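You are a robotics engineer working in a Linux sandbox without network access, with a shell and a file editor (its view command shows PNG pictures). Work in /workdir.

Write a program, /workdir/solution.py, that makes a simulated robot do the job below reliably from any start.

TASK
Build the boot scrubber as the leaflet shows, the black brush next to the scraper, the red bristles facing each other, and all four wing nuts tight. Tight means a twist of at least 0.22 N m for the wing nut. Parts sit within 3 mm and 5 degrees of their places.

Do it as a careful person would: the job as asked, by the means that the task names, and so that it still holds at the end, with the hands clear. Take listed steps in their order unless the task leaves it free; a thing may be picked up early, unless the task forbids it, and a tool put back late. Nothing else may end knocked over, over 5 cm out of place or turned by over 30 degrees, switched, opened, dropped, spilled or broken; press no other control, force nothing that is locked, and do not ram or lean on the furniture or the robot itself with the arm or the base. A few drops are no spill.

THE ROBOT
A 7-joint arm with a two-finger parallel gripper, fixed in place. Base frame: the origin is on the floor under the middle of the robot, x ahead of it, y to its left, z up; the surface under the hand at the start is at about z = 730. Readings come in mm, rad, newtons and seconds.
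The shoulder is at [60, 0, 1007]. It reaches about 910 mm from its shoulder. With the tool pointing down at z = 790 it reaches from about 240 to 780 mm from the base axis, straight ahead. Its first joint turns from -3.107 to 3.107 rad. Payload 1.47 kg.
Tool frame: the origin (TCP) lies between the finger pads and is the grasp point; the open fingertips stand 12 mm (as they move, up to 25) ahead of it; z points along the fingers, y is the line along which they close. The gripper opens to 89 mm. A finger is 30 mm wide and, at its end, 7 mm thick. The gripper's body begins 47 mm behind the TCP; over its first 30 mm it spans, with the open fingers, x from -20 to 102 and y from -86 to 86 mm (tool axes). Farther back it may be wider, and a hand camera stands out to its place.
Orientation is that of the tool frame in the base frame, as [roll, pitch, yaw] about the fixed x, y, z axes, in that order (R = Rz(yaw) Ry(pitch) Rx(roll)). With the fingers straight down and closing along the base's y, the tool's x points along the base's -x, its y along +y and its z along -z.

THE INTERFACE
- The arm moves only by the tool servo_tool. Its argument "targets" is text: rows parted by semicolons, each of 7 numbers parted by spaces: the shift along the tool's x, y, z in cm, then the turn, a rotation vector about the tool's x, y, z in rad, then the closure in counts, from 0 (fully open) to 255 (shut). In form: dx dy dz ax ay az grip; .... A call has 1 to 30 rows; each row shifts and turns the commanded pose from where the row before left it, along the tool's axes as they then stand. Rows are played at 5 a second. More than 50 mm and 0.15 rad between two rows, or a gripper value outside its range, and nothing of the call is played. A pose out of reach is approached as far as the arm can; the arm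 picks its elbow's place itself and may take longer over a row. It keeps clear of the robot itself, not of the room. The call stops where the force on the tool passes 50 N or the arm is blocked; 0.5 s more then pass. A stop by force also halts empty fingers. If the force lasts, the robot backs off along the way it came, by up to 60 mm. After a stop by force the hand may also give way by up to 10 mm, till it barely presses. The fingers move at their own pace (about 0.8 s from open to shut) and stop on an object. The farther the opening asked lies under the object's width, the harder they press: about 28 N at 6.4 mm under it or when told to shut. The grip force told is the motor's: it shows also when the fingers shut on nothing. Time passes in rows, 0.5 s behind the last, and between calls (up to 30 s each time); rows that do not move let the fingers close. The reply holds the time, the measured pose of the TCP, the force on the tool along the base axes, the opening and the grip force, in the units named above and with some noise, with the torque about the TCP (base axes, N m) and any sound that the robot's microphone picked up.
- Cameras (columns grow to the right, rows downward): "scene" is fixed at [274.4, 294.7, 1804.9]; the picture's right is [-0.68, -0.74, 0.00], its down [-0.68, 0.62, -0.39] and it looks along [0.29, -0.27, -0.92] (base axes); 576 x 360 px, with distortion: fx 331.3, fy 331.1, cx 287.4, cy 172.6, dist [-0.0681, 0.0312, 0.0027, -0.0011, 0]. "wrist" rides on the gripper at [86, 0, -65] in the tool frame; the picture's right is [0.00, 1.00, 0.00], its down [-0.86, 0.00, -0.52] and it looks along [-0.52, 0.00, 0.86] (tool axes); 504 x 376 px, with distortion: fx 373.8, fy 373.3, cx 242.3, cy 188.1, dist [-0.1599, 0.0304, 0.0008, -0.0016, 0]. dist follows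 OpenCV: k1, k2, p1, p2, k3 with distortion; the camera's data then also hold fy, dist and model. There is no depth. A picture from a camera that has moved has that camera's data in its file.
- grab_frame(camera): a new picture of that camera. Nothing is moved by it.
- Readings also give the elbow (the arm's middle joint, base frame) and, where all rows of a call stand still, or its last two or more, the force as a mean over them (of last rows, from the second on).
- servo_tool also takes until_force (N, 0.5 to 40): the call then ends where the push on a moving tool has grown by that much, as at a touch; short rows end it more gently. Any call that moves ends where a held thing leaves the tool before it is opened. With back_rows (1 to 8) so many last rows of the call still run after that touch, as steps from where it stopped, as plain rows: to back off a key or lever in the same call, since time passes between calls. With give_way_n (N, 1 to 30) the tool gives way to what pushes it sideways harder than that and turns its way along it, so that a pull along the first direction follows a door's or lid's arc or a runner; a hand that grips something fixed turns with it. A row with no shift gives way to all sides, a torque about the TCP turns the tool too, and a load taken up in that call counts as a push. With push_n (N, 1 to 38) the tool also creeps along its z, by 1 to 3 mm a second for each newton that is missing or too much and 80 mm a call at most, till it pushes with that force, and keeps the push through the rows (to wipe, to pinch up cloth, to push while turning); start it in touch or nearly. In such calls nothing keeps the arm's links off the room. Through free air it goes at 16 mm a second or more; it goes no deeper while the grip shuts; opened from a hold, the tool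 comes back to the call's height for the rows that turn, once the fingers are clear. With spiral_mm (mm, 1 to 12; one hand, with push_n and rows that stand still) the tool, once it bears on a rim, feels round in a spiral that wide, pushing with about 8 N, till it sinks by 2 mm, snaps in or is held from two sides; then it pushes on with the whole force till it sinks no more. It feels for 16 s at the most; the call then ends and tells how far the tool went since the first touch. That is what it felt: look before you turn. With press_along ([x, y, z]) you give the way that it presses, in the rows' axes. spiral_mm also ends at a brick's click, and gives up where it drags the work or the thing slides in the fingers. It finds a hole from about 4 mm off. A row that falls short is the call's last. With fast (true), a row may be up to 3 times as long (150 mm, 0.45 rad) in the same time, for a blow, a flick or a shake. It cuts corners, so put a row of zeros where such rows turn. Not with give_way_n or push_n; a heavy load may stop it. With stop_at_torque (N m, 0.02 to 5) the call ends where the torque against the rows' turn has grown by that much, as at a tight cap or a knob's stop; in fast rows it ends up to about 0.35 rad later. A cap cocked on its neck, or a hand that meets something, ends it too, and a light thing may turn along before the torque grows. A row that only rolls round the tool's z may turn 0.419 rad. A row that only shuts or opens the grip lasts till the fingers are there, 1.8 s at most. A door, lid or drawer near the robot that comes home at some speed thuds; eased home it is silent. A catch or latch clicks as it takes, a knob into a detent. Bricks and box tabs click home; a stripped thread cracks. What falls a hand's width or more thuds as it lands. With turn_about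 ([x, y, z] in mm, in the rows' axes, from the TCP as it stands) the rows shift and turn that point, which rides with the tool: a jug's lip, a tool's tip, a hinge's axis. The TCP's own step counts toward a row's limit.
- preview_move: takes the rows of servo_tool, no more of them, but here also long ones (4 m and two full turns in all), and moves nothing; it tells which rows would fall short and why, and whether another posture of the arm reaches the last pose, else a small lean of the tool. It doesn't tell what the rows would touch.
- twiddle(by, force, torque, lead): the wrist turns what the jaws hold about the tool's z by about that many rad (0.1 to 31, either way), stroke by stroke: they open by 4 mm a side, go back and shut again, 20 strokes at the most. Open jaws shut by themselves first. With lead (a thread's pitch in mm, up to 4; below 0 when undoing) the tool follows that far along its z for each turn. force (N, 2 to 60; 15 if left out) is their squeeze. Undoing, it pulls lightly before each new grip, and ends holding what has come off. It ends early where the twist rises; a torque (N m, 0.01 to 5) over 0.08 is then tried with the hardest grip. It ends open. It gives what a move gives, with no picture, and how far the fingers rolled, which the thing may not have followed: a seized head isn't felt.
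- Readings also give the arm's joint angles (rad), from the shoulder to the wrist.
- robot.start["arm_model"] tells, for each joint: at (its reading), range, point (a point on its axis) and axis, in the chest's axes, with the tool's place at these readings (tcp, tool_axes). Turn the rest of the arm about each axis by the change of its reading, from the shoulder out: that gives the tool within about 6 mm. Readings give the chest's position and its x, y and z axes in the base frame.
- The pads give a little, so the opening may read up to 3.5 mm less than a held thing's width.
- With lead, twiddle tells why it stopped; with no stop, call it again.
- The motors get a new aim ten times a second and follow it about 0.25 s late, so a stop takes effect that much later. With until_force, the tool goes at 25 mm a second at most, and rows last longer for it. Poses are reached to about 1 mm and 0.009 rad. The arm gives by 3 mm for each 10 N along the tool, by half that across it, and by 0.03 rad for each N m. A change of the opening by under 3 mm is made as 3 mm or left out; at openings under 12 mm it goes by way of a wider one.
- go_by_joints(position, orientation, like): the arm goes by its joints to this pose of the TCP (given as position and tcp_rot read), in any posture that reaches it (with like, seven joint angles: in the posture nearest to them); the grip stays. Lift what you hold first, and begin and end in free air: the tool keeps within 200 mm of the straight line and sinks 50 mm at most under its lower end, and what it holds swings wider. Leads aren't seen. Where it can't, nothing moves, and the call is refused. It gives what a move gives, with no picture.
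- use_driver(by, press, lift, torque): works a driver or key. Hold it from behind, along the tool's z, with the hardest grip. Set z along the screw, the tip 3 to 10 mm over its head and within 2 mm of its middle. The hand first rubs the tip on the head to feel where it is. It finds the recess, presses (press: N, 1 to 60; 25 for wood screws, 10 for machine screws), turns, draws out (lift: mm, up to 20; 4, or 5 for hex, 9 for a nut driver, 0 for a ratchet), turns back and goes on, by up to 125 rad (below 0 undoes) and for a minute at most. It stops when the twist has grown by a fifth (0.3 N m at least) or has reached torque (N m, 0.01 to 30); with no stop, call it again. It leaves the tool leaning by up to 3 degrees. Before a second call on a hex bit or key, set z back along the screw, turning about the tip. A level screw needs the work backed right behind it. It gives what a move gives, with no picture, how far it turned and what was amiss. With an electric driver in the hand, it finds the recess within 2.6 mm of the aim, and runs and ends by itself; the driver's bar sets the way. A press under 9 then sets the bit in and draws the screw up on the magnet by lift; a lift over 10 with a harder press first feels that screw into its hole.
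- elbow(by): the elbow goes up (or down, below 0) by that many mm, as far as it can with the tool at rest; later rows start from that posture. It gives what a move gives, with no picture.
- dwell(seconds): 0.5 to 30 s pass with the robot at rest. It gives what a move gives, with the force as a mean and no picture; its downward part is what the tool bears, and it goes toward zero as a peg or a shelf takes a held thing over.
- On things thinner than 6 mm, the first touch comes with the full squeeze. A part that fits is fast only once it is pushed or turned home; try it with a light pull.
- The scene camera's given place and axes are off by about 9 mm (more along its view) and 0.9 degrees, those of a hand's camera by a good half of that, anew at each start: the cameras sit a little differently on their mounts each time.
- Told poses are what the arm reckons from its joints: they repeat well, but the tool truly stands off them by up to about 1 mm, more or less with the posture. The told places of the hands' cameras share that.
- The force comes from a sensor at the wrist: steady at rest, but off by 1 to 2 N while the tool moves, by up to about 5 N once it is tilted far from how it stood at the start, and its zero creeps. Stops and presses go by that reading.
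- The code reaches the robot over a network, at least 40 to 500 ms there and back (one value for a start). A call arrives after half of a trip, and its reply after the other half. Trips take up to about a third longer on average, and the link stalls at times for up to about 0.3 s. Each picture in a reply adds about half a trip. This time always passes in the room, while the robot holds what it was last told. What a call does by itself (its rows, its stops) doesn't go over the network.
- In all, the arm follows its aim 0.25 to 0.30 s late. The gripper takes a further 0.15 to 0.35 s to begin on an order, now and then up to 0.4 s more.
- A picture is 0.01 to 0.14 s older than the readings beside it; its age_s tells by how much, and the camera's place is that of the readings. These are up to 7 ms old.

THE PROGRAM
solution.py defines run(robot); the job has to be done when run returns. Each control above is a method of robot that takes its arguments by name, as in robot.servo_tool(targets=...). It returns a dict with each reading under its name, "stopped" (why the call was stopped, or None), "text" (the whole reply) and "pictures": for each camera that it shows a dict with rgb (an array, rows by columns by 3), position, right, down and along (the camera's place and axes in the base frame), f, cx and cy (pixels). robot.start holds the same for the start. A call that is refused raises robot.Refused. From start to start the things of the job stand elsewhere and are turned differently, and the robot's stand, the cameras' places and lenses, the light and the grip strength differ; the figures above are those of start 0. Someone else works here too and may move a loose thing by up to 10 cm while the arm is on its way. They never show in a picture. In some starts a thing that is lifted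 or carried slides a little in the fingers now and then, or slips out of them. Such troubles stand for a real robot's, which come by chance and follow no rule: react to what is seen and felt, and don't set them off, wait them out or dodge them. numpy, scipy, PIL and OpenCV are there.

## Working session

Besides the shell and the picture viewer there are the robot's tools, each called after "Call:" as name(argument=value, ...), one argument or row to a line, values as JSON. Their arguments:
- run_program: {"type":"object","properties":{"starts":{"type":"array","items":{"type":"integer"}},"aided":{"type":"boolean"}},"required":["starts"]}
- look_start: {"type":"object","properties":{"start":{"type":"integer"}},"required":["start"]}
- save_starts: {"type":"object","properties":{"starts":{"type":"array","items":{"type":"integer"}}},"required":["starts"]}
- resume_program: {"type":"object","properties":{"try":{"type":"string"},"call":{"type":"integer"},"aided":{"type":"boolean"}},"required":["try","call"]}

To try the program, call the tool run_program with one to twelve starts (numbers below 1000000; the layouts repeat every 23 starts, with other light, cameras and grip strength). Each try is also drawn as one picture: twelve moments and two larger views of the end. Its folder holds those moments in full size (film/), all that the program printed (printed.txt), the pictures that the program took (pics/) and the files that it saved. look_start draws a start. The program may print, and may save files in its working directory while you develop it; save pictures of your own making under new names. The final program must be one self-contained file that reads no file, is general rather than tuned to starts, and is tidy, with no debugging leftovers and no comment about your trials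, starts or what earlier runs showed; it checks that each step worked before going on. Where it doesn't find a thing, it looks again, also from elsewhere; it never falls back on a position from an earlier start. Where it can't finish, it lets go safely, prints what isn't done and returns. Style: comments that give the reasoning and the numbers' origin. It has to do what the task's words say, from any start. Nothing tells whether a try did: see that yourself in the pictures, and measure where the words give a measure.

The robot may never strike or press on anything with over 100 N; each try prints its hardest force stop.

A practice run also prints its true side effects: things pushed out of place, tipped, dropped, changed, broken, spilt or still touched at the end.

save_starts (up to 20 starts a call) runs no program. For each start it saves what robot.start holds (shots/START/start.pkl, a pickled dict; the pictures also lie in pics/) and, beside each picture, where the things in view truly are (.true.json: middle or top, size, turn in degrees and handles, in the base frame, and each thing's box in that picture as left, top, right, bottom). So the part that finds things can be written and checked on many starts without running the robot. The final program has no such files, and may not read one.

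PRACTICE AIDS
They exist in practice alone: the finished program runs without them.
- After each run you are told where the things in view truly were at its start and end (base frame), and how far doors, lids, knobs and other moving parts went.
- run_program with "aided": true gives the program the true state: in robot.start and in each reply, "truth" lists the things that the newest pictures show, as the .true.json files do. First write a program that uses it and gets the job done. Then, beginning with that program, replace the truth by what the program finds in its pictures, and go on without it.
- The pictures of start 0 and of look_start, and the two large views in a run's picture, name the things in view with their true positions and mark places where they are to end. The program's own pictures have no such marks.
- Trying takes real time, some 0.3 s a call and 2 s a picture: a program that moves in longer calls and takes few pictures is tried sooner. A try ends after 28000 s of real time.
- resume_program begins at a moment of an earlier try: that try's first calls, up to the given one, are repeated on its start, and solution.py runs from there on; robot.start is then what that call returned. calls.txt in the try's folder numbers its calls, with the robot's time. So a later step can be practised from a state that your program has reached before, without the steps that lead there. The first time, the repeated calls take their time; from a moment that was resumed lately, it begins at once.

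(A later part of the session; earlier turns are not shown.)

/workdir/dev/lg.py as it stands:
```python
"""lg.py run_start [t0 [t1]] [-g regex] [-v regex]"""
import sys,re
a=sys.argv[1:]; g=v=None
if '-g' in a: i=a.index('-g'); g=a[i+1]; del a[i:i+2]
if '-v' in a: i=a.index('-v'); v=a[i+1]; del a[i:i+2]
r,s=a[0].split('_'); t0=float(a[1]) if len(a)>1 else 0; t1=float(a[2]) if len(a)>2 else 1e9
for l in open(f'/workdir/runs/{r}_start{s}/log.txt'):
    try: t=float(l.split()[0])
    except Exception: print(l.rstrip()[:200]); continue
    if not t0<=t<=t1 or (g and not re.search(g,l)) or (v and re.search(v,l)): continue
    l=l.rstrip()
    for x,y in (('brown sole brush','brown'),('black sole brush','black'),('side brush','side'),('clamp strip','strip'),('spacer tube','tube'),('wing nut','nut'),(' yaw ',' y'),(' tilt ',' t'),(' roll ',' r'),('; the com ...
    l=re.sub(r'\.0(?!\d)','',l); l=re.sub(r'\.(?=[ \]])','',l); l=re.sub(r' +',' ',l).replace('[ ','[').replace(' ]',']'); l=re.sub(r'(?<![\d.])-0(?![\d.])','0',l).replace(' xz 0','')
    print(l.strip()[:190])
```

Call:
run_program(
  starts=[8,7,15,4,2,10,13,16],
  aided=true,
)

```text
start 8: the program ran to its end; ended at 718 s after 446 calls; force stops 0; side effects: none; picture: runs/018_start8/film.png
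truly, at the start (base frame, mm): black sole brush middle [831.0, -184.0, 755.0], turned -93.0 degrees; brown sole brush middle [706.0, -159.0, 760.0], turned -90.0 degrees; brown sole brush middle [634.0, -159.0, 760.0], turned -90.0 degrees; mud scraper middle [573.0, -159.0, 766.0], turned -90.0 degrees; side brush middle [698.0, 487.0, 758.0], turned -90.0 degrees; clamp strip middle [698.0, 313.0, 751.0], turned -90.0 degrees; side brush middle [659.0, 398.0, 758.0], turned -101.0 degrees; clamp strip middle [698.0, -31.0, 751.0], turned -90.0 degrees; spacer tube middle [574.0, 471.0, 759.0], turned 12.0 degrees; spacer tube middle [468.0, 500.0, 739.0], turned 100.0 degrees; spacer tube middle [466.0, 232.0, 739.0], turned 92.0 degrees; spacer tube middle [494.0, 300.0, 759.0], turned 146.0 degrees; wing nut middle [473.0, 3.0, 738.0], turned 120.0 degrees; wing nut middle [544.0, -49.0, 749.0], turned -20.0 degrees; wing nut middle [484.0, -165.0, 740.0], turned -81.0 degrees; wing nut middle [475.0, -212.0, 738.0], turned -14.0 degrees
truly, at the end (base frame, mm): black sole brush middle [624.0, 141.0, 767.0], turned 90.0 degrees; brown sole brush middle [747.0, 141.0, 767.0], turned 90.0 degrees; brown sole brush middle [686.0, 141.0, 767.0], turned 90.0 degrees; mud scraper middle [575.0, 141.0, 773.0], turned -90.0 degrees; side brush middle [373.0, 340.0, 747.0], turned -48.0 degrees; clamp strip middle [698.0, 313.0, 751.0], turned -90.0 degrees; side brush middle [686.0, 219.0, 801.0], turned -90.0 degrees; clamp strip middle [698.0, -31.0, 751.0], turned -90.0 degrees; spacer tube middle [617.0, 49.0, 766.0], turned -48.0 degrees; spacer tube middle [753.0, 233.0, 766.0], turned 7.0 degrees; spacer tube middle [753.0, 49.0, 766.0], turned -139.0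 degrees; spacer tube middle [617.0, 233.0, 766.0], turned 133.0 degrees; wing nut middle [473.0, 3.0, 738.0], turned 120.0 degrees; wing nut middle [544.0, -49.0, 749.0], turned -20.0 degrees; wing nut middle [484.0, -165.0, 740.0], turned -81.0 degrees; wing nut middle [475.0, -212.0, 738.0], turned -14.0 degrees
Not finished: a side brush could not be built in. Not built in: 1 x side brush, 2 x clamp strip, 4 x wing nut.

start 7: the program ran to its end; ended at 1324 s after 626 calls; force stops 0; side effects: none; picture: runs/018_start7/film.png
truly, at the start (base frame, mm): black sole brush middle [820.0, -226.0, 759.0], turned 134.0 degrees; brown sole brush middle [706.0, -259.0, 760.0], turned -90.0 degrees; brown sole brush middle [634.0, -259.0, 760.0], turned -90.0 degrees; mud scraper middle [573.0, -259.0, 766.0], turned -90.0 degrees; side brush middle [698.0, 388.0, 758.0], turned -90.0 degrees; clamp strip middle [698.0, 213.0, 751.0], turned -90.0 degrees; side brush middle [698.0, 296.0, 758.0], turned -90.0 degrees; clamp strip middle [698.0, -131.0, 751.0], turned -90.0 degrees; spacer tube middle [562.0, 462.0, 739.0], turned 6.0 degrees; spacer tube middle [578.0, 337.0, 759.0], turned 58.0 degrees; spacer tube middle [443.0, 261.0, 748.0], turned 3.0 degrees; spacer tube middle [494.0, 324.0, 759.0], turned 109.0 degrees; wing nut middle [424.0, -123.0, 738.0], turned 158.0 degrees; wing nut middle [477.0, -143.0, 738.0], turned -100.0 degrees; wing nut middle [460.0, -233.0, 738.0], turned 150.0 degrees; wing nut middle [465.0, -293.0, 738.0], turned -154.0 degrees
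truly, at the end (base frame, mm): black sole brush middle [624.0, 42.0, 767.0], turned 90.0 degrees; brown sole brush middle [748.0, 41.0, 767.0], turned 90.0 degrees; brown sole brush middle [686.0, 41.0, 767.0], turned 90.0 degrees; mud scraper middle [575.0, 41.0, 773.0], turned -90.0 degrees; side brush middle [686.0, -37.0, 801.0], turned 90.0 degrees; clamp strip middle [686.0, 134.0, 819.0], turned -90.0 degrees; side brush middle [686.0, 120.0, 801.0], turned -90.0 degrees; clamp strip middle [686.0, -51.0, 819.0], turned -90.0 degrees; spacer tube middle [753.0, 133.0, 766.0], turned -11.0 degrees; spacer tube middle [754.0, -50.0, 766.0], turned 34.0 degrees; spacer tube middle [618.0, 133.0, 766.0], turned -9.0 degrees; spacer tube middle [618.0, -51.0, 766.0], turned 73.0 degrees; wing nut middle [617.0, -51.0, 831.0], turned 137.0 degrees; wing nut middle [753.0, -50.0, 831.0], turned 138.0 degrees; wing nut middle [617.0, 133.0, 831.0], turned -27.0 degrees; wing nut middle [753.0, 134.0, 831.0], turned -31.0 degrees
The boot scrubber is built, and its four wing nuts are tight.

start 15: the program ran to its end; ended at 1251 s after 575 calls; force stops 0; side effects: none; picture: runs/018_start15/film.png
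truly, at the start (base frame, mm): black sole brush middle [801.0, -343.0, 760.0], turned -2.0 degrees; brown sole brush middle [706.0, -359.0, 760.0], turned -90.0 degrees; brown sole brush middle [634.0, -359.0, 760.0], turned -90.0 degrees; mud scraper middle [573.0, -359.0, 766.0], turned -90.0 degrees; side brush middle [719.0, 300.0, 758.0], turned 68.0 degrees; clamp strip middle [698.0, 113.0, 751.0], turned -90.0 degrees; side brush middle [698.0, 196.0, 758.0], turned -90.0 degrees; clamp strip middle [698.0, -231.0, 751.0], turned -90.0 degrees; spacer tube middle [516.0, 329.0, 759.0], turned -76.0 degrees; spacer tube middle [577.0, 312.0, 759.0], turned 102.0 degrees; spacer tube middle [504.0, 93.0, 759.0], turned 147.0 degrees; spacer tube middle [509.0, 40.0, 759.0], turned -96.0 degrees; wing nut middle [469.0, -196.0, 738.0], turned -58.0 degrees; wing nut middle [430.0, -268.0, 738.0], turned 26.0 degrees; wing nut middle [504.0, -283.0, 749.0], turned 71.0 degrees; wing nut middle [482.0, -404.0, 739.0], turned -5.0 degrees
truly, at the end (base frame, mm): black sole brush middle [624.0, -59.0, 767.0], turned -90.0 degrees; brown sole brush middle [748.0, -59.0, 767.0], turned -90.0 degrees; brown sole brush middle [686.0, -59.0, 767.0], turned -90.0 degrees; mud scraper middle [575.0, -58.0, 773.0], turned -90.0 degrees; side brush middle [686.0, -137.0, 801.0], turned 90.0 degrees; clamp strip middle [686.0, 34.0, 819.0], turned -90.0 degrees; side brush middle [686.0, 19.0, 801.0], turned -90.0 degrees; clamp strip middle [686.0, -152.0, 819.0], turned -90.0 degrees; spacer tube middle [618.0, -151.0, 766.0], turned -137.0 degrees; spacer tube middle [753.0, -150.0, 766.0], turned 61.0 degrees; wing nut middle [617.0, -151.0, 831.0], turned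 -55.0 degrees; wing nut middle [617.0, 33.0, 831.0], turned 140.0 degrees; wing nut middle [753.0, 33.0, 831.0], turned 138.0 degrees; wing nut middle [753.0, -151.0, 831.0], turned -56.0 degrees; scrubber base middle [673.0, -59.0, 788.0], turned -90.0 degrees; boot scrubber job board middle [653.0, -59.0, 742.0], turned -90.0 degrees
The boot scrubber is built, and its four wing nuts are tight.

start 4: the program ran to its end; ended at 1412 s after 622 calls; force stops 0; side effects: none; picture: runs/018_start4/film.png
truly, at the start (base frame, mm): black sole brush middle [778.0, -409.0, 760.0], turned -90.0 degrees; brown sole brush middle [717.0, -386.0, 760.0], turned 96.0 degrees; brown sole brush middle [634.0, -409.0, 760.0], turned -90.0 degrees; mud scraper middle [573.0, -409.0, 766.0], turned -90.0 degrees; side brush middle [698.0, 238.0, 758.0], turned -90.0 degrees; clamp strip middle [698.0, 63.0, 751.0], turned -90.0 degrees; side brush middle [698.0, 146.0, 758.0], turned -90.0 degrees; clamp strip middle [698.0, -281.0, 751.0], turned -90.0 degrees; spacer tube middle [461.0, 194.0, 739.0], turned 85.0 degrees; spacer tube middle [553.0, 309.0, 739.0], turned -179.0 degrees; spacer tube middle [504.0, 14.0, 759.0], turned 167.0 degrees; spacer tube middle [454.0, 13.0, 748.0], turned 78.0 degrees; wing nut middle [460.0, -162.0, 738.0], turned 134.0 degrees; wing nut middle [499.0, -323.0, 749.0], turned 175.0 degrees; wing nut middle [488.0, -377.0, 741.0], turned 83.0 degrees; wing nut middle [496.0, -458.0, 749.0], turned 127.0 degrees
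truly, at the end (base frame, mm): black sole brush middle [623.0, -108.0, 767.0], turned -90.0 degrees; brown sole brush middle [747.0, -108.0, 767.0], turned 90.0 degrees; brown sole brush middle [685.0, -108.0, 767.0], turned 90.0 degrees; mud scraper middle [575.0, -108.0, 773.0], turned -90.0 degrees; side brush middle [686.0, -187.0, 801.0], turned 90.0 degrees; clamp strip middle [686.0, -16.0, 819.0], turned 90.0 degrees; side brush middle [686.0, -30.0, 801.0], turned -90.0 degrees; clamp strip middle [685.0, -201.0, 819.0], turned -90.0 degrees; spacer tube middle [617.0, -200.0, 766.0], turned -169.0 degrees; spacer tube middle [753.0, -200.0, 766.0], turned 33.0 degrees; wing nut middle [617.0, -17.0, 831.0], turned -39.0 degrees; wing nut middle [753.0, -16.0, 831.0], turned 137.0 degrees; wing nut middle [753.0, -200.0, 831.0], turned 120.0 degrees; wing nut middle [617.0, -201.0, 831.0], turned 126.0 degrees; scrubber base middle [673.0, -109.0, 788.0], turned -90.0 degrees; boot scrubber job board middle [653.0, -109.0, 742.0], turned -90.0 degrees
The boot scrubber is built, and its four wing nuts are tight.

start 2: the program ran to its end; ended at 1427 s after 753 calls; force stops 0; side effects: none; picture: runs/018_start2/film.png
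truly, at the start (base frame, mm): black sole brush middle [778.0, -259.0, 760.0], turned -90.0 degrees; brown sole brush middle [706.0, -259.0, 760.0], turned -90.0 degrees; brown sole brush middle [634.0, -259.0, 760.0], turned -90.0 degrees; mud scraper middle [573.0, -259.0, 766.0], turned -90.0 degrees; side brush middle [698.0, 387.0, 758.0], turned -90.0 degrees; clamp strip middle [698.0, 213.0, 751.0], turned -90.0 degrees; side brush middle [698.0, 295.0, 758.0], turned -90.0 degrees; clamp strip middle [698.0, -131.0, 751.0], turned -90.0 degrees; spacer tube middle [467.0, 333.0, 739.0], turned -95.0 degrees; spacer tube middle [591.0, 458.0, 739.0], turned 179.0 degrees; spacer tube middle [462.0, 293.0, 739.0], turned 94.0 degrees; spacer tube middle [544.0, 258.0, 759.0], turned 21.0 degrees; wing nut middle [525.0, -17.0, 749.0], turned -166.0 degrees; wing nut middle [438.0, -101.0, 738.0], turned -131.0 degrees; wing nut middle [499.0, -254.0, 749.0], turned 33.0 degrees; wing nut middle [503.0, -316.0, 749.0], turned -144.0 degrees
truly, at the end (base frame, mm): black sole brush middle [623.0, 41.0, 767.0], turned 90.0 degrees; brown sole brush middle [747.0, 41.0, 767.0], turned 90.0 degrees; brown sole brush middle [685.0, 41.0, 767.0], turned -90.0 degrees; mud scraper middle [575.0, 41.0, 773.0], turned -90.0 degrees; side brush middle [686.0, -37.0, 801.0], turned 90.0 degrees; clamp strip middle [686.0, 134.0, 819.0], turned -90.0 degrees; side brush middle [686.0, 119.0, 801.0], turned -90.0 degrees; clamp strip middle [686.0, -52.0, 819.0], turned -90.0 degrees; spacer tube middle [617.0, -51.0, 766.0], turned -79.0 degrees; spacer tube middle [753.0, -51.0, 766.0], turned -122.0 degrees; spacer tube middle [752.0, 133.0, 766.0], turned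 62.0 degrees; wing nut middle [617.0, 133.0, 831.0], turned 157.0 degrees; wing nut middle [617.0, -51.0, 831.0], turned 143.0 degrees; wing nut middle [753.0, -51.0, 831.0], turned 143.0 degrees; wing nut middle [753.0, 133.0, 831.0], turned 22.0 degrees
Not finished: no loose wing nut was found. Not built in: 1 x wing nut.

start 10: the program ran to its end; ended at 1114 s after 571 calls; force stops 0; side effects: none; picture: runs/018_start10/film.png
truly, at the start (base frame, mm): black sole brush middle [790.0, -349.0, 760.0], turned 64.0 degrees; brown sole brush middle [706.0, -359.0, 760.0], turned -90.0 degrees; brown sole brush middle [634.0, -359.0, 760.0], turned -90.0 degrees; mud scraper middle [573.0, -359.0, 766.0], turned -90.0 degrees; side brush middle [718.0, 304.0, 758.0], turned 90.0 degrees; clamp strip middle [698.0, 113.0, 751.0], turned -90.0 degrees; side brush middle [698.0, 196.0, 758.0], turned -90.0 degrees; clamp strip middle [698.0, -231.0, 751.0], turned -90.0 degrees; spacer tube middle [503.0, 284.0, 759.0], turned 157.0 degrees; spacer tube middle [550.0, 249.0, 759.0], turned 173.0 degrees; spacer tube middle [457.0, -23.0, 748.0], turned 108.0 degrees; spacer tube middle [429.0, 181.0, 748.0], turned 152.0 degrees; wing nut middle [508.0, -166.0, 749.0], turned 17.0 degrees; wing nut middle [449.0, -267.0, 738.0], turned 115.0 degrees; wing nut middle [509.0, -322.0, 749.0], turned -140.0 degrees; wing nut middle [430.0, -387.0, 738.0], turned 5.0 degrees
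truly, at the end (base frame, mm): black sole brush middle [623.0, -59.0, 767.0], turned 90.0 degrees; brown sole brush middle [747.0, -59.0, 767.0], turned -90.0 degrees; brown sole brush middle [685.0, -59.0, 767.0], turned -90.0 degrees; mud scraper middle [574.0, -59.0, 773.0], turned -90.0 degrees; side brush middle [686.0, -137.0, 801.0], turned 90.0 degrees; clamp strip middle [686.0, 33.0, 819.0], turned -90.0 degrees; side brush middle [685.0, 19.0, 801.0], turned -90.0 degrees; clamp strip middle [686.0, -152.0, 819.0], turned -90.0 degrees; spacer tube middle [753.0, -151.0, 766.0], turned 113.0 degrees; spacer tube middle [617.0, -150.0, 766.0], turned 134.0 degrees; spacer tube middle [617.0, 33.0, 766.0], turned 112.0 degrees; spacer tube middle [753.0, 33.0, 766.0], turned 117.0 degrees; wing nut middle [617.0, 33.0, 831.0], turned 140.0 degrees; wing nut middle [617.0, -151.0, 831.0], turned 123.0 degrees; wing nut middle [753.0, -151.0, 831.0], turned 123.0 degrees; wing nut middle [753.0, 33.0, 831.0], turned 140.0 degrees
The boot scrubber is built, and its four wing nuts are tight.

start 13: the program ran to its end; ended at 1352 s after 610 calls; force stops 0; side effects: none; picture: runs/018_start13/film.png
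truly, at the start (base frame, mm): black sole brush middle [764.0, -349.0, 760.0], turned -85.0 degrees; brown sole brush middle [706.0, -359.0, 760.0], turned -90.0 degrees; brown sole brush middle [634.0, -359.0, 760.0], turned -90.0 degrees; mud scraper middle [573.0, -359.0, 766.0], turned -90.0 degrees; side brush middle [698.0, 288.0, 758.0], turned -90.0 degrees; clamp strip middle [698.0, 113.0, 751.0], turned -90.0 degrees; side brush middle [698.0, 196.0, 758.0], turned -90.0 degrees; clamp strip middle [698.0, -231.0, 751.0], turned -90.0 degrees; spacer tube middle [517.0, 359.0, 739.0], turned -168.0 degrees; spacer tube middle [576.0, 310.0, 759.0], turned -68.0 degrees; spacer tube middle [455.0, 55.0, 739.0], turned -101.0 degrees; spacer tube middle [465.0, -17.0, 748.0], turned 173.0 degrees; wing nut middle [508.0, -248.0, 749.0], turned -136.0 degrees; wing nut middle [418.0, -262.0, 738.0], turned 54.0 degrees; wing nut middle [444.0, -355.0, 738.0], turned 53.0 degrees; wing nut middle [530.0, -386.0, 749.0], turned 81.0 degrees
truly, at the end (base frame, mm): black sole brush middle [624.0, -58.0, 767.0], turned 90.0 degrees; brown sole brush middle [748.0, -58.0, 767.0], turned -90.0 degrees; brown sole brush middle [686.0, -58.0, 767.0], turned -90.0 degrees; mud scraper middle [575.0, -58.0, 773.0], turned -90.0 degrees; side brush middle [686.0, -137.0, 801.0], turned 90.0 degrees; clamp strip middle [686.0, 33.0, 820.0], turned 90.0 degrees; side brush middle [686.0, 20.0, 801.0], turned -90.0 degrees; clamp strip middle [686.0, -151.0, 819.0], turned -90.0 degrees; spacer tube middle [753.0, -151.0, 766.0], turned -36.0 degrees; spacer tube middle [753.0, 33.0, 766.0], turned -82.0 degrees; spacer tube middle [617.0, -150.0, 766.0], turned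 76.0 degrees; spacer tube middle [618.0, 33.0, 766.0], turned 169.0 degrees; wing nut middle [617.0, 33.0, 832.0], turned 89.0 degrees; wing nut middle [617.0, -151.0, 831.0], turned 120.0 degrees; wing nut middle [753.0, -151.0, 831.0], turned 126.0 degrees; wing nut middle [753.0, 33.0, 832.0], turned 91.0 degrees
The boot scrubber is built, and its four wing nuts are tight.

start 16: the program ran to its end; ended at 1113 s after 571 calls; force stops 0; side effects: none; picture: runs/018_start16/film.png
truly, at the start (base frame, mm): black sole brush middle [784.0, -338.0, 760.0], turned 118.0 degrees; brown sole brush middle [706.0, -359.0, 760.0], turned -90.0 degrees; brown sole brush middle [634.0, -359.0, 760.0], turned -90.0 degrees; mud scraper middle [573.0, -359.0, 766.0], turned -90.0 degrees; side brush middle [698.0, 288.0, 758.0], turned -90.0 degrees; clamp strip middle [698.0, 113.0, 751.0], turned -90.0 degrees; side brush middle [698.0, 196.0, 758.0], turned -90.0 degrees; clamp strip middle [698.0, -231.0, 751.0], turned -90.0 degrees; spacer tube middle [535.0, 321.0, 759.0], turned 88.0 degrees; spacer tube middle [483.0, 275.0, 748.0], turned -65.0 degrees; spacer tube middle [580.0, 189.0, 759.0], turned -143.0 degrees; spacer tube middle [451.0, 83.0, 748.0], turned 100.0 degrees; wing nut middle [487.0, -158.0, 739.0], turned 39.0 degrees; wing nut middle [420.0, -251.0, 738.0], turned 116.0 degrees; wing nut middle [425.0, -347.0, 738.0], turned 31.0 degrees; wing nut middle [424.0, -419.0, 738.0], turned -30.0 degrees
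truly, at the end (base frame, mm): black sole brush middle [623.0, -59.0, 767.0], turned 90.0 degrees; brown sole brush middle [747.0, -59.0, 767.0], turned -90.0 degrees; brown sole brush middle [685.0, -59.0, 767.0], turned -90.0 degrees; mud scraper middle [575.0, -59.0, 773.0], turned -90.0 degrees; side brush middle [685.0, -137.0, 801.0], turned 90.0 degrees; clamp strip middle [686.0, 33.0, 820.0], turned 90.0 degrees; side brush middle [685.0, 20.0, 801.0], turned -90.0 degrees; clamp strip middle [686.0, -151.0, 819.0], turned -90.0 degrees; spacer tube middle [753.0, -151.0, 766.0], turned 50.0 degrees; spacer tube middle [752.0, 33.0, 766.0], turned -100.0 degrees; spacer tube middle [617.0, -151.0, 766.0], turned -178.0 degrees; spacer tube middle [617.0, 33.0, 766.0], turned 91.0 degrees; wing nut middle [753.0, 33.0, 832.0], turned -90.0 degrees; wing nut middle [617.0, -151.0, 831.0], turned -53.0 degrees; wing nut middle [617.0, 33.0, 832.0], turned 91.0 degrees; wing nut middle [753.0, -151.0, 831.0], turned 124.0 degrees
The boot scrubber is built, and its four wing nuts are tight.
```

```bash
cd /workdir/dev; ls; ls ../runs | tail -30; wc -l p*.py; python3 lg.py 018_8 | tail -60
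```

```text
build.py
cam0.py
dv.py
ed.py
fitfing.py
fitnut.py
harness.py
kin.py
lg.py
lib0.py
mont.py
mounts.pkl
p1_geom.py
p2_view.py
p3_parts.py
p4_scene.py
p5_arm.py
p6_plan.py
p7_job.py
see.py
sfm.py
sh.py
short.py
t2.py
t_.py
tplan.py
tr.py
truth.py
tsurvey.py
011_start0
011_start1
011_start20
011_start3
012_start0
012_start1
012_start20
012_start3
013_start1
013_start20
013_start3
013_start8
014_start20
015_start20
016_start12
016_start6
016_start8
016_start9
017_start0
017_start31
017_start7
017_start8
018_start10
018_start13
018_start15
018_start16
018_start2
018_start4
018_start7
018_start8
   133 p1_geom.py
   204 p2_view.py
   180 p3_parts.py
   351 p4_scene.py
   176 p5_arm.py
   342 p6_plan.py
   563 p7_job.py
  1949 total
631.4 TROUBLE no clear way was found
631.4 fetch side [373.9 340.1 748] y-138 t0 call 393
639.2 seen 84 side [373 340.9 748] y-138 t0 [0.95 0.97] | [373 340 747] y-48 t0
639.2 TROUBLE no clear way was found
639.2 fetch side [373 340.9 748] y-138 t0 call 397
641.1 seen 85 side [373.7 340.9 747.9] y-138 t0 [0.9 0.97] | [373 340 747] y-48 t0
641.1 TROUBLE no clear way was found
641.1 fetch side [373.7 340.9 747.9] y-138 t0 call 399
650.5 seen 87 side [373.1 341 748.1] y-138 t0 [0.97 0.99] | [373 340 747] y-48 t0
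650.5 TROUBLE no clear way was found
650.5 fetch side [373.1 341 748.1] y-138 t0 call 404
656.5 seen 89 side [374.2 339.9 747.9] y-138 t0 [0.9 0.89] | [373 340 747] y-48 t0
656.5 TROUBLE no clear way was found
656.5 fetch side [374.2 339.9 747.9] y-138 t0 call 408
664.2 seen 91 side [372.9 340.9 748] y-138 t0 [0.94 0.96] | [373 340 747] y-48 t0
664.2 TROUBLE no clear way was found
664.2 fetch side [372.9 340.9 748] y-138 t0 call 412
666.1 seen 92 side [373.1 341.1 747.9] y-138 t0 [0.9 0.97] | [373 340 747] y-48 t0
666.1 TROUBLE no clear way was found
666.1 fetch side [373.1 341.1 747.9] y-138 t0 call 414
675.3 seen 94 side [372.9 341 748] y-138 t0 [0.96 0.98] | [373 340 747] y-48 t0
675.3 TROUBLE no clear way was found
675.3 fetch side [372.9 341 748] y-138 t0 call 419
681.3 seen 96 side [373.7 340.2 748] y-138 t0 [0.94 0.94] | [373 340 747] y-48 t0
681.3 TROUBLE no clear way was found
681.3 fetch side [373.7 340.2 748] y-138 t0 call 423
689.1 seen 98 side [373.2 340.9 748.1] y-138 t0 [0.94 0.97] | [373 340 747] y-48 t0
689.1 TROUBLE no clear way was found
689.1 fetch side [373.2 340.9 748.1] y-138 t0 call 427
691 seen 99 side [373.1 340.8 748] y-138 t0 [0.89 0.97] | [373 340 747] y-48 t0
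691 TROUBLE no clear way was found
691 fetch side [373.1 340.8 748] y-138 t0 call 429
700.1 seen 101 side [373 341.1 748] y-138 t0 [0.96 0.99] | [373 340 747] y-48 t0
700.1 TROUBLE no clear way was found
700.1 fetch side [373 341.1 748] y-138 t0 call 434
706 seen 103 side [374.2 340.1 748] y-138 t0 [0.93 0.93] | [373 340 747] y-48 t0
706 TROUBLE no clear way was found
706 fetch side [374.2 340.1 748] y-138 t0 call 438
713.9 seen 105 side [373 341 748] y-138 t0 [0.95 0.97] | [373 340 747] y-48 t0
713.9 TROUBLE no clear way was found
713.9 fetch side [373 341 748] y-138 t0 call 442
715.8 seen 106 side [373.4 341.2 748] y-138 t0 [0.9 0.97] | [373 340 747] y-48 t0
715.8 TROUBLE no clear way was found
715.8 Traceback (most recent call last):
  File "solution.py", line 1947, in run
    job.build()
    ~~~~~~~~~^^
  File "solution.py", line 1935, in build
    self.carry_out(kind, seats)
    ~~~~~~~~~~~~~~^^^^^^^^^^^^^
  File "solution.py", line 1929, in carry_out
    self.persist(lambda: not self.empty(kind, seats) and not self.scene.slack_nuts(), lambda: self.attempt(kind, seats),
    ~~~~~~~~~~~~^^^^^^^^^^^^^^^^^^^^^^^^^^^^^^^^^^^^^^^^^^^^^^^^^^^^^^^^^^^^^^^^^^^^^^^^^^^^^^^^^^^^^^^^^^^^^^^^^^^^^^^^
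7 * len(seats) + 5 f"a {kind.name} could not be built in")
                 ^^^^^^^^^^^^^^^^^^^^^^^^^^^^^^^^^^^^^^^^^^^^^^^^^^^^^^^^^^^
  File "solution.py", line 1926, in persist
    raise GiveUp(failure)
<run_path>.GiveUp: a side brush could not be built in

715.8 end 1047.76
```

```bash
cd /workdir/dev; cat p6_plan.py
```

```text
# ----------------------------------------------------------------------------------------
# Choosing grasps. The hand always comes and goes from above, so a map of heights tells
# whether there is room for it.
# ----------------------------------------------------------------------------------------
RELEASE = 9.0    # mm by which the fingers open to let go
SPARE = 4.0    # mm of reach that a plan leaves for later corrections
WRIST_RADIUS = 55.0
FINGER_POINTS = [np.vstack([PADS[s].points[::2], BLADES[s].points[::2], KNUCKLES[s].points, skin(LINKS[s], 5), skin(ELBOWS[s], 5)])
                 for s in (0, 1)]
BODY_POINTS = np.vstack([skin(solid, 11) for solid in GRIPPER_BODY])
PAD_FACE = np.array([(x, 0, z) for x in np.linspace(-15, 15, 31) for z in np.linspace(-40, 0, 41)])


def finger_points(tool, opening):
    return np.vstack([carry(frame, points) for frame, points in zip(finger_frames(tool, opening), FINGER_POINTS)])


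class Relief:
    CORNER, SHAPE = np.array([150.0, -850.0]), (950, 1700)    # one cell a millimetre

    def __init__(self, bodies, floor):
        self.heights, self.widened = np.full(self.SHAPE, floor, np.float32), {}
        for solid, T in bodies:
            corners = carry(T, solid.corners)[:, :2] - self.CORNER
            low, high = (np.clip(c, 0, self.SHAPE).astype(int) for c in (corners.min(0), corners.max(0) + 2))
            cells = np.stack(np.meshgrid(np.arange(low[0], high[0]), np.arange(low[1], high[1]), indexing="ij"), -1)
            planes = solid.planes @ inverse(T)
            slope = np.where(abs(planes[:, 2]) < 1e-6, 1e-6, planes[:, 2])
            z = -((cells + self.CORNER) @ planes[:, :2].T + planes[:, 3]) / slope
            top, bottom = z[..., slope > 0].min(-1), z[..., slope < 0].max(-1)
            patch = self.heights[low[0]:high[0], low[1]:high[1]]
            np.maximum(patch, np.where(top > bottom, top, floor), out=patch)

    def under(self, points, margin):
        """The greatest height within `margin` mm of each point."""
        if margin not in self.widened:
            shape = cv2.MORPH_ELLIPSE if margin < 10 else cv2.MORPH_RECT
            self.widened[margin] = cv2.dilate(self.heights, cv2.getStructuringElement(shape, (2 * margin + 1,) * 2))
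        i, j = np.clip(points[..., :2] - self.CORNER + 0.5, 0, np.array(self.SHAPE) - 1).astype(int).T
        return self.widened[margin][i, j].T

    def room(self, points, margin):
        return (points[:, 2] - self.under(points, margin)).min()

    def hand_room(self, tool, opening):
        """How far the hand could sink before its fingers touch, or its body comes within 5 mm of anything."""
        return min(self.room(finger_points(tool, opening), 2), self.room(carry(tool, BODY_POINTS), 6) - 5)


# A way to hold a part: the tool's pose, the part's width there, and the opening to arrive with. With a
# `grounded` one the fingertips feel for the ground to get enough of the part. A `rough` one may shift the
# part as it closes, and is only good for laying it elsewhere.
Grasp = namedtuple("Grasp", "tool width opening cost grounded rough", defaults=(False, False))
# A grasp, and where the part is taken with it: its place in the scrubber, or a spot to be put down at.
Plan = namedtuple("Plan", "grasp goal final")
# A part that can't be gripped where it is gets pushed along the ground: the tool's first pose, its way from
# there, and the pose in which that should leave the part.
Shove = namedtuple("Shove", "tool way result")


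def pinch(frame, yaw, tilt, width, low, high, roll=0, back=0):
    """The tool's pose that closes along the frame's y, with the pads centred on its heights from low to high."""
    hand = turn(X, roll) @ pointing(yaw, tilt)
    faces = np.vstack([carry(hand, PAD_FACE + s * (width / 2 + 8) * Y) for s in (-1, 1)])
    bottom = faces[:, 2].min()
    x = faces[faces[:, 2] - bottom <= high - low, 0].mean()
    y = np.tan(np.radians(roll)) * (bottom + (high - low) / 2)
    return frame @ shift(-x, y, low - bottom) @ hand @ shift(back, 0, -fingertip(width))


def lean_of(part):
    """Degrees from standing as it is built in; a tube may stand on either end."""
    lean = degrees_between(part.T[:3, 2], Z)
    return min(lean, 180 - lean) if part.kind is TUBE else lean


def stood_up(part):
    """The pose of a part after it has righted itself."""
    axis = part.T[:3, 2]
    return pose(part.middle, rotation_of(swing(axis, Z * np.sign(axis[2]))) @ part.T[:3, :3]) @ pose(-part.kind.middle)


def level_frame(point, across):
    return pose(point) @ turn(Z, np.degrees(np.arctan2(-across[0], across[1])))


def grasps_of_long_part(part, ground):
    # Middle and width across, the heights for the fingertips, the highest that the pads can press on, and
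    # the farthest grip from the middle.
    y, width, lows, high, farthest = {
        BROWN: (0, 40, (6, 11.5), 20, 54), BLACK: (0, 40, (6, 11.5), 20, 54), SCRAPER: (0, 4, (25, 32), 44, 18),
        SIDE: (13.5, 57, (12, 18), 31, 72), STRIP: (0, 28, (-3,), 3, 55)}[part.kind]
    grounded = part.kind is STRIP and part.T[2, 3] - ground < 5
    offsets = range(-farthest, farthest + 1, 11 if part.kind is STRIP else 18)
    for offset, yaw, tilt in itertools.product(offsets, (0, 180), range(-30, 31, 5)):
        frame, cost = part.T @ shift(offset, y), abs(tilt) + 0.4 * abs(offset) + 0.8 * max(0, abs(offset) - 36)
        for room, extra in ((18, 0), (10, 15)):
            if abs(tilt) <= (5 if part.kind is STRIP else 30):
                for low in lows:
                    yield Grasp(pinch(frame, yaw, tilt, width, 0 if grounded else low, high), width, width + room,
                                cost + extra + 5 * (low - lows[0]), grounded)
            if part.kind is STRIP and abs(tilt) <= 5 and not grounded:
                # Beside a built-in side brush there is only room for a hand that leans away from it.
                for roll in (-11, -8, -5, 5, 8, 11):
                    low = -3 - 0.45 * abs(roll) - 0.2 * abs(tilt)
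                    yield Grasp(pinch(frame, yaw, tilt, width, low, 3 - low, roll), width, width + room,
                                cost + extra + 4 * abs(roll) + 2 * abs(tilt))
        if part.kind in (BROWN, BLACK) and lean_of(part) < 5 and tilt % 10 == 0 and abs(offset) <= 36:
            # Beyond the reach of an upright hand, it leans sideways and takes the brush by its edges.
            for roll in (-32, -26, -20, -14, -8, 8, 14, 20, 26, 32):
                yield Grasp(pinch(frame, yaw, tilt, 44, 2.5, 30, roll), 44, 70, 100 + cost + 2 * abs(roll), rough=True)


def grasps_of_tube(part, ground):
    if lean_of(part) < 45:
        frame = part.T if part.T[2, 2] > 0 else part.T @ TUBE.twins[1]
        for yaw, tilt, room in itertools.product(range(0, 360, 15), (0, 10, 20), (18, 10)):
            yield Grasp(pinch(frame @ turn(Z, yaw - heading(frame)), 0, tilt, 20, 20, 36), 20, 20 + room, tilt + 18 - room)
    else:
        axis = part.T[:3, 2]
        for way, tilt, room in itertools.product((-1, 1), (-25, -20, -15, 0, 20), (18, 10)):
            # The end towards the camera will be its top, and is held so that the fingers stay off the ground then.
            frame = level_frame(part.middle + 5 * way * axis, np.cross(Z, way * axis))
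            yield Grasp(pinch(frame, 0, tilt, 20, -8, 2), 20, 20 + room, abs(tilt + 22) + 18 - room)
    yield from rough_grasps(part, ground)


def grasps_of_nut(part, ground):
    if lean_of(part) < 25:
        # Flat on both wings, just above the boss.
        for yaw, tilt in itertools.product((0, 180), (0, 3, -3, 6, -6, 9, -9)):
            yield Grasp(pinch(part.T, yaw, tilt, 3, 11.5, 20), 3, 18, 2 * abs(tilt))
    tips = carry(part.T, WING_TIPS)
    span = tips[1] - tips[0]
    if abs(span[2]) < 22 and lean_of(part) > 25:
        # From wing tip to wing tip. One of them lies on the ground, so the pads' whole edge has to.
        width, depth = np.hypot(*span[:2]) + 1, tips[:, 2].min() - tips[:, 2].mean() - 5
        for yaw, skew, back, room in itertools.product((0, 180), (0, -10, 10), (9, 0, -9), (12, 7)):
            frame = level_frame(tips.mean(0), span) @ turn(Z, skew)
            yield Grasp(pinch(frame, yaw, 0, width, depth, 5, back=back), width, width + room,
                        30 + 2 * abs(skew) + 12 - room + (9 - back) / 2, grounded=True)
    yield from rough_grasps(part, ground)


def rough_grasps(part, ground):
    """Any level pinch that gets a small part out of a tight place."""
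    points = carry(part.T, part.kind.filling + part.kind.middle)
    flattest = part.T[:3, 2] if abs(part.T[2, 2]) < 0.7 else part.T[:3, 0]
    bottom, top = max(points[:, 2].min(), ground) + 1.5, points[:, 2].max()
    for yaw, skew in itertools.product((0, 90, 180, 270), (0, -15, 15, -30, 30)):
        frame = level_frame(part.middle * (1, 1, 0), flattest) @ turn(Z, yaw + skew)
        x, y, z = carry(inverse(frame), points).T
        for back, low in itertools.product((0, -8, 8, -13, 13), np.arange(bottom, top - 5, 3.5)[:5]):
            beside, pressed = y[(abs(x - back) < 17) & (z > low - 2)], y[(abs(x - back) < 13) & (z > low + 2.5)]
            if len(pressed) > 0.2 * len(points) and np.ptp(pressed) > np.ptp(beside) - 3:
                width, middle = np.ptp(pressed) + 1, (pressed.min() + pressed.max()) / 2
                tool = frame @ shift(back, middle, low + fingertip(width)) @ pointing(0)
                yield Grasp(tool, width, width + 12, 100 + abs(skew) + abs(back) + 3 * (low - bottom), rough=True)


class Planner:
    # How far a part may be let go above its seat: the rest of its way is guided.
    DROP = {BROWN: 5.5, BLACK: 5.5, SCRAPER: 3, TUBE: 16, SIDE: 6, STRIP: 9, NUT: 2}

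    def __init__(self, scene, kinematics, part, tool):
        self.scene, self.kinematics, self.part, self.tool = scene, kinematics, part, tool
        self.floor = scene.board[2, 3] + TABLE_TOP
        self.bodies = (scene.standing(but=part) + [(solid, scene.base) for solid in BASE_FLATS]
                       + [(solid, scene.board) for solid in BOARD_FLATS])
        self.others, self.everything = Relief(self.bodies, self.floor), Relief(self.bodies + part.bodies, self.floor)

    def reachable(self, tool, spare=SPARE):
        joints = self.kinematics.solve(tool, spare=spare)
        return joints is not None and self.others.room(self.kinematics.forward(joints)[1][5:], 45) > WRIST_RADIUS

    def grasps(self, rough):
        """The ways in which the hand can get at the part, cheapest first."""
        part, found = self.part, []
        source = {TUBE: grasps_of_tube, NUT: grasps_of_nut}.get(part.kind, grasps_of_long_part)
        for grasp in source(part, self.scene.ground(part.middle)):
            if grasp.rough and not rough and part.kind.small:
                break
            if grasp.rough != rough or self.kinematics.stretch(grasp.tool) > STRETCH - SPARE:
                continue
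            room = min(self.everything.hand_room(grasp.tool, grasp.opening), self.others.hand_room(grasp.tool, grasp.width))
            if grasp.grounded and -6.5 < room < 1:
                grasp = grasp._replace(tool=shift(z=-room) @ grasp.tool)
                if not self.gets_enough(grasp):
                    continue
            elif room < 1:
                continue
            else:
                grasp = grasp._replace(grounded=False)
            narrow = self.everything.room(finger_points(grasp.tool, grasp.opening), 5) < -2
            found.append(grasp._replace(cost=grasp.cost + 25 * narrow))
        found.sort(key=lambda grasp: grasp.cost + self.detour(grasp.tool))
        return list(itertools.islice((grasp for grasp in found if self.reachable(grasp.tool)), 40))

    def detour(self, tool):
        """Keeps the choice from flitting between grasps that are about as good as each other."""
        angle = np.degrees(np.linalg.norm(step_between(self.tool, tool)[3:]))
        return min(angle, 12) + angle / 30

    def gets_enough(self, grasp):
        """Whether the pads of a grounded grasp reach down to the edges that they are to press on."""
        edges = WING_TIPS if self.part.kind is NUT else [(0, y, -1) for y in (-14, 14)]
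        return carry(inverse(grasp.tool) @ self.part.T, edges)[:, 2].max() < fingertip(grasp.width) + 2.5

    def drop(self, tool, width):
        """How far above its seat a part has to be let go for the hand to have room."""
        return max(0, -min(self.others.hand_room(tool, width), self.others.hand_room(tool, width + RELEASE)))

    def can_build_in(self, held, width, goal, spare=SPARE):
        tool = goal @ inverse(held)
        if degrees_between(tool[:3, 2], -Z) > 35 or self.kinematics.stretch(tool) > STRETCH - spare:
            return False
        hover = shift(z=self.scene.base[2, 3] + ENTRY[self.part.kind] + 15 - goal[2, 3]) @ tool
        return (self.drop(tool, width) <= self.DROP[self.part.kind] + (SPARE - spare) / 2
                and self.reachable(tool, spare) and self.reachable(hover, spare))

    def ways_in(self, held, width, seats):
        """The poses at its seats which the part can be given when it is held so, handiest first."""
        kind = self.part.kind
        spins = [turn(Z, angle) for angle in range(0, 360, 15)] if kind.small else [AS_IS]
        goals = [seat @ spin @ twin for seat in seats for spin in spins for twin in kind.twins[:1 if kind is NUT else 2]]
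        goals.sort(key=lambda goal: self.awkwardness(goal @ inverse(held)) + np.linalg.norm(goal[:3, 3] - self.part.middle) / 4)
        return (goal for goal in goals if self.can_build_in(held, width, goal))

    def awkwardness(self, tool):
        """Degrees by which the camera is turned from pointing away from the robot."""
        return degrees_between(tool[:3, 0] * (1, 1, 0), (tool[:3, 3] - self.kinematics.shoulder) * (1, 1, 0))

    def free_spots(self):
        """A few level places with room all round, near the robot and within the board's width."""
        spots = carry(self.scene.board, [(x, y, 0) for x in range(-300, -120, 15) for y in range(-300, 301, 20)])
        spots[:, 2] = self.scene.ground(spots)
        reach = 40 if self.part.kind.small else int(self.part.kind.radius) + 12
        level = self.others.under(spots, reach) < spots[:, 2] + 1
        level &= np.all([self.scene.ground(spots + 0.8 * reach * way) == spots[:, 2] for way in COMPASS], 0)
        handy = self.part.middle * (0, 0.7, 0) + 480 * X
        return sorted(spots[level], key=lambda spot: np.linalg.norm((spot - handy)[:2]))[:30:6]

    def ways_down(self, held, width, spots, leans):
        """Poses on the spots in which the held part can be put down, leaning by one of the given angles."""
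        kind, current = self.part.kind, self.part.T
        up = -Z if kind is TUBE and (held[0, 2] < 0 if lean_of(self.part) > 45 else current[2, 2] < 0) else Z
        righting = swing(current[:3, :3] @ up, Z)
        if lean_of(self.part) > 150:    # on its head: over about the line of closing, so that the camera rises
            righting = np.linalg.norm(righting) * (current @ inverse(held))[:3, 1]
        for lean, spot in itertools.product(leans, spots):
            rotation = pose(rotation=rotation_of(righting - unit(righting) * np.radians(lean)) @ current[:3, :3])
            goals = []
            for yaw in range(0, 360, 20):
                goal = turn(Z, yaw) @ rotation
                corners = carry(goal, kind.corners)
                goals.append(pose(spot - (*carry(goal, kind.middle)[:2], corners[:, 2].min())) @ goal)
            for goal in sorted(goals, key=lambda goal: self.awkwardness(goal @ inverse(held))):
                tool = goal @ inverse(held)
                if self.drop(tool, width) < 1.5 and self.reachable(tool) and self.reachable(shift(z=120) @ tool):
                    yield goal

    def leans(self, rough):
        """The leans to put the part down at: the first ones leave it standing, the last only lay it elsewhere."""
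        lean = lean_of(self.part)
        if not self.part.kind.small or lean < 25:
            return [(0,), (lean,)]
        if lean > 150:
            return [(lean - 60, lean - 45, lean - 30)]
        # A nut stands up by itself from 45 degrees, a tube from 29.
        return [(lean,)] if rough else [(15, 20, 25) if self.part.kind is NUT else (0, 5), (lean,)]

    def slid(self, contact, way):
        """The part's pose after a point of it has been pushed along a way, or None if that way is not free."""
        part, kind, ground = self.part, self.part.kind, self.scene.ground
        inner = np.vstack([solid.points for solid in kind.solids])
        inner -= 3 * np.sign(inner - kind.middle)
        floors = ground(carry(part.T, [kind.middle] if kind.small else kind.corners))
        T, contact = part.T, carry(inverse(part.T), contact)
        for _ in range(10):    # the friction under it acts at about half its radius; the fingers don't slide on it
            middle = carry(T, kind.middle)
            lever = np.cross(Z, carry(T, contact) - middle) / (kind.radius / 2)
            drift = np.linalg.solve(np.eye(3) + np.outer(lever, lever), way / 10)
            T = pose(middle + drift, rotation_of(Z * (lever @ drift) / (kind.radius / 2))) @ pose(-middle) @ T
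            if self.others.under(carry(T, inner), 0).max() > floors.max() + 1:
                return None
        if ground(carry(T, kind.corners)).min() < floors.min():    # it would fall off the board
            return None
        return T if kind.small else self.scene.settled(kind, T, np.zeros(2))

    def pushing(self, contact, way):
        """The tool's pose behind a point of the part, from which the tips of the shut fingers can push it along a way."""
        ahead, heights = unit(way), carry(self.part.T, self.part.kind.corners)[:, 2]
        # The fingertips lead: fingers that leaned over the part would tip it up.
        for tilt, (half, sense) in itertools.product(range(0, 46, 5), ((0, 1), (180, -1))):
            hand = pointing(np.degrees(np.arctan2(ahead[1], ahead[0])) + half, sense * tilt)
            tips = carry(hand, [(x, 0, fingertip(0)) for x in (-15, 15)])
            hand = pose(contact * (1, 1, 0) - tips[np.argmax(tips @ ahead)] * (1, 1, 0) - tips[:, 2].min() * Z) @ hand
            for height in np.arange(heights.min() + 2, heights.max() - np.ptp(tips[:, 2]) - 4, 3):
                tools = (pose(height * Z - ahead * back) @ hand for back in range(0, 45, 3))
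                tool = next((T for T in tools if self.everything.hand_room(T, 0) > 1), None)
                if tool is not None:
                    path = [pose(ahead * s) @ tool for s in np.linspace(-4, np.linalg.norm(way) + 5, 10)]
                    if all(self.others.hand_room(T, 0) > 1 for T in path) and self.reachable(path[0]) and self.reachable(path[-1]):
                        return path[0]
        return None

    def shove(self):
        """The shortest shove that leaves the part where the hand can get at it. Pushed near an end, a long part swivels."""
        part, kind = self.part, self.part.kind
        start, everything = part.T, self.everything
        if kind.small:
            pushes = [(part.middle, turn(Z, yaw)[:3, 0]) for yaw in range(0, 360, 45)]
        else:
            (_, low, _), (end, high, _) = kind.corners.min(0), kind.corners.max(0)
            pushes = [(carry(start, (x, y, kind.middle[2])), turn(Z, heading(start) + yaw)[:3, 0])
                      for x in (end - 16, 16 - end, 0) for y, yaw in ((low, 90), (high, -90))]
        for distance, (contact, ahead) in itertools.product((30, 45, 60, 80), pushes):
            result = self.slid(contact, distance * ahead)
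            if result is None:
                continue
            part.T = result
            self.everything = Relief(self.bodies + part.bodies, self.floor)
            handy = any(grasp.cost < 45 for grasp in self.grasps(rough=False))
            part.T, self.everything = start, everything
            tool = self.pushing(contact, distance * ahead) if handy else None
            if tool is not None:
                return Shove(tool, (distance + 9) * ahead, result)
        return None

    def plan(self, seats):
        """Straight into a seat if that can be done, else by way of a free spot, else a shove; None if nothing helps."""
        grasps = self.grasps(rough=False)
        for grasp in grasps if lean_of(self.part) < 25 else []:
            for goal in self.ways_in(inverse(grasp.tool) @ self.part.T, grasp.width, seats):
                return Plan(grasp, goal, True)
        spots = self.free_spots()
        for rough in (False, True):
            grasps = self.grasps(rough) if rough else grasps
            for leans, grasp in itertools.product(self.leans(rough), grasps[:8]):
                for goal in self.ways_down(inverse(grasp.tool) @ self.part.T, grasp.width, spots, leans):
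                    return Plan(grasp, goal, False)
        return None if self.part.kind is SCRAPER else self.shove()
```

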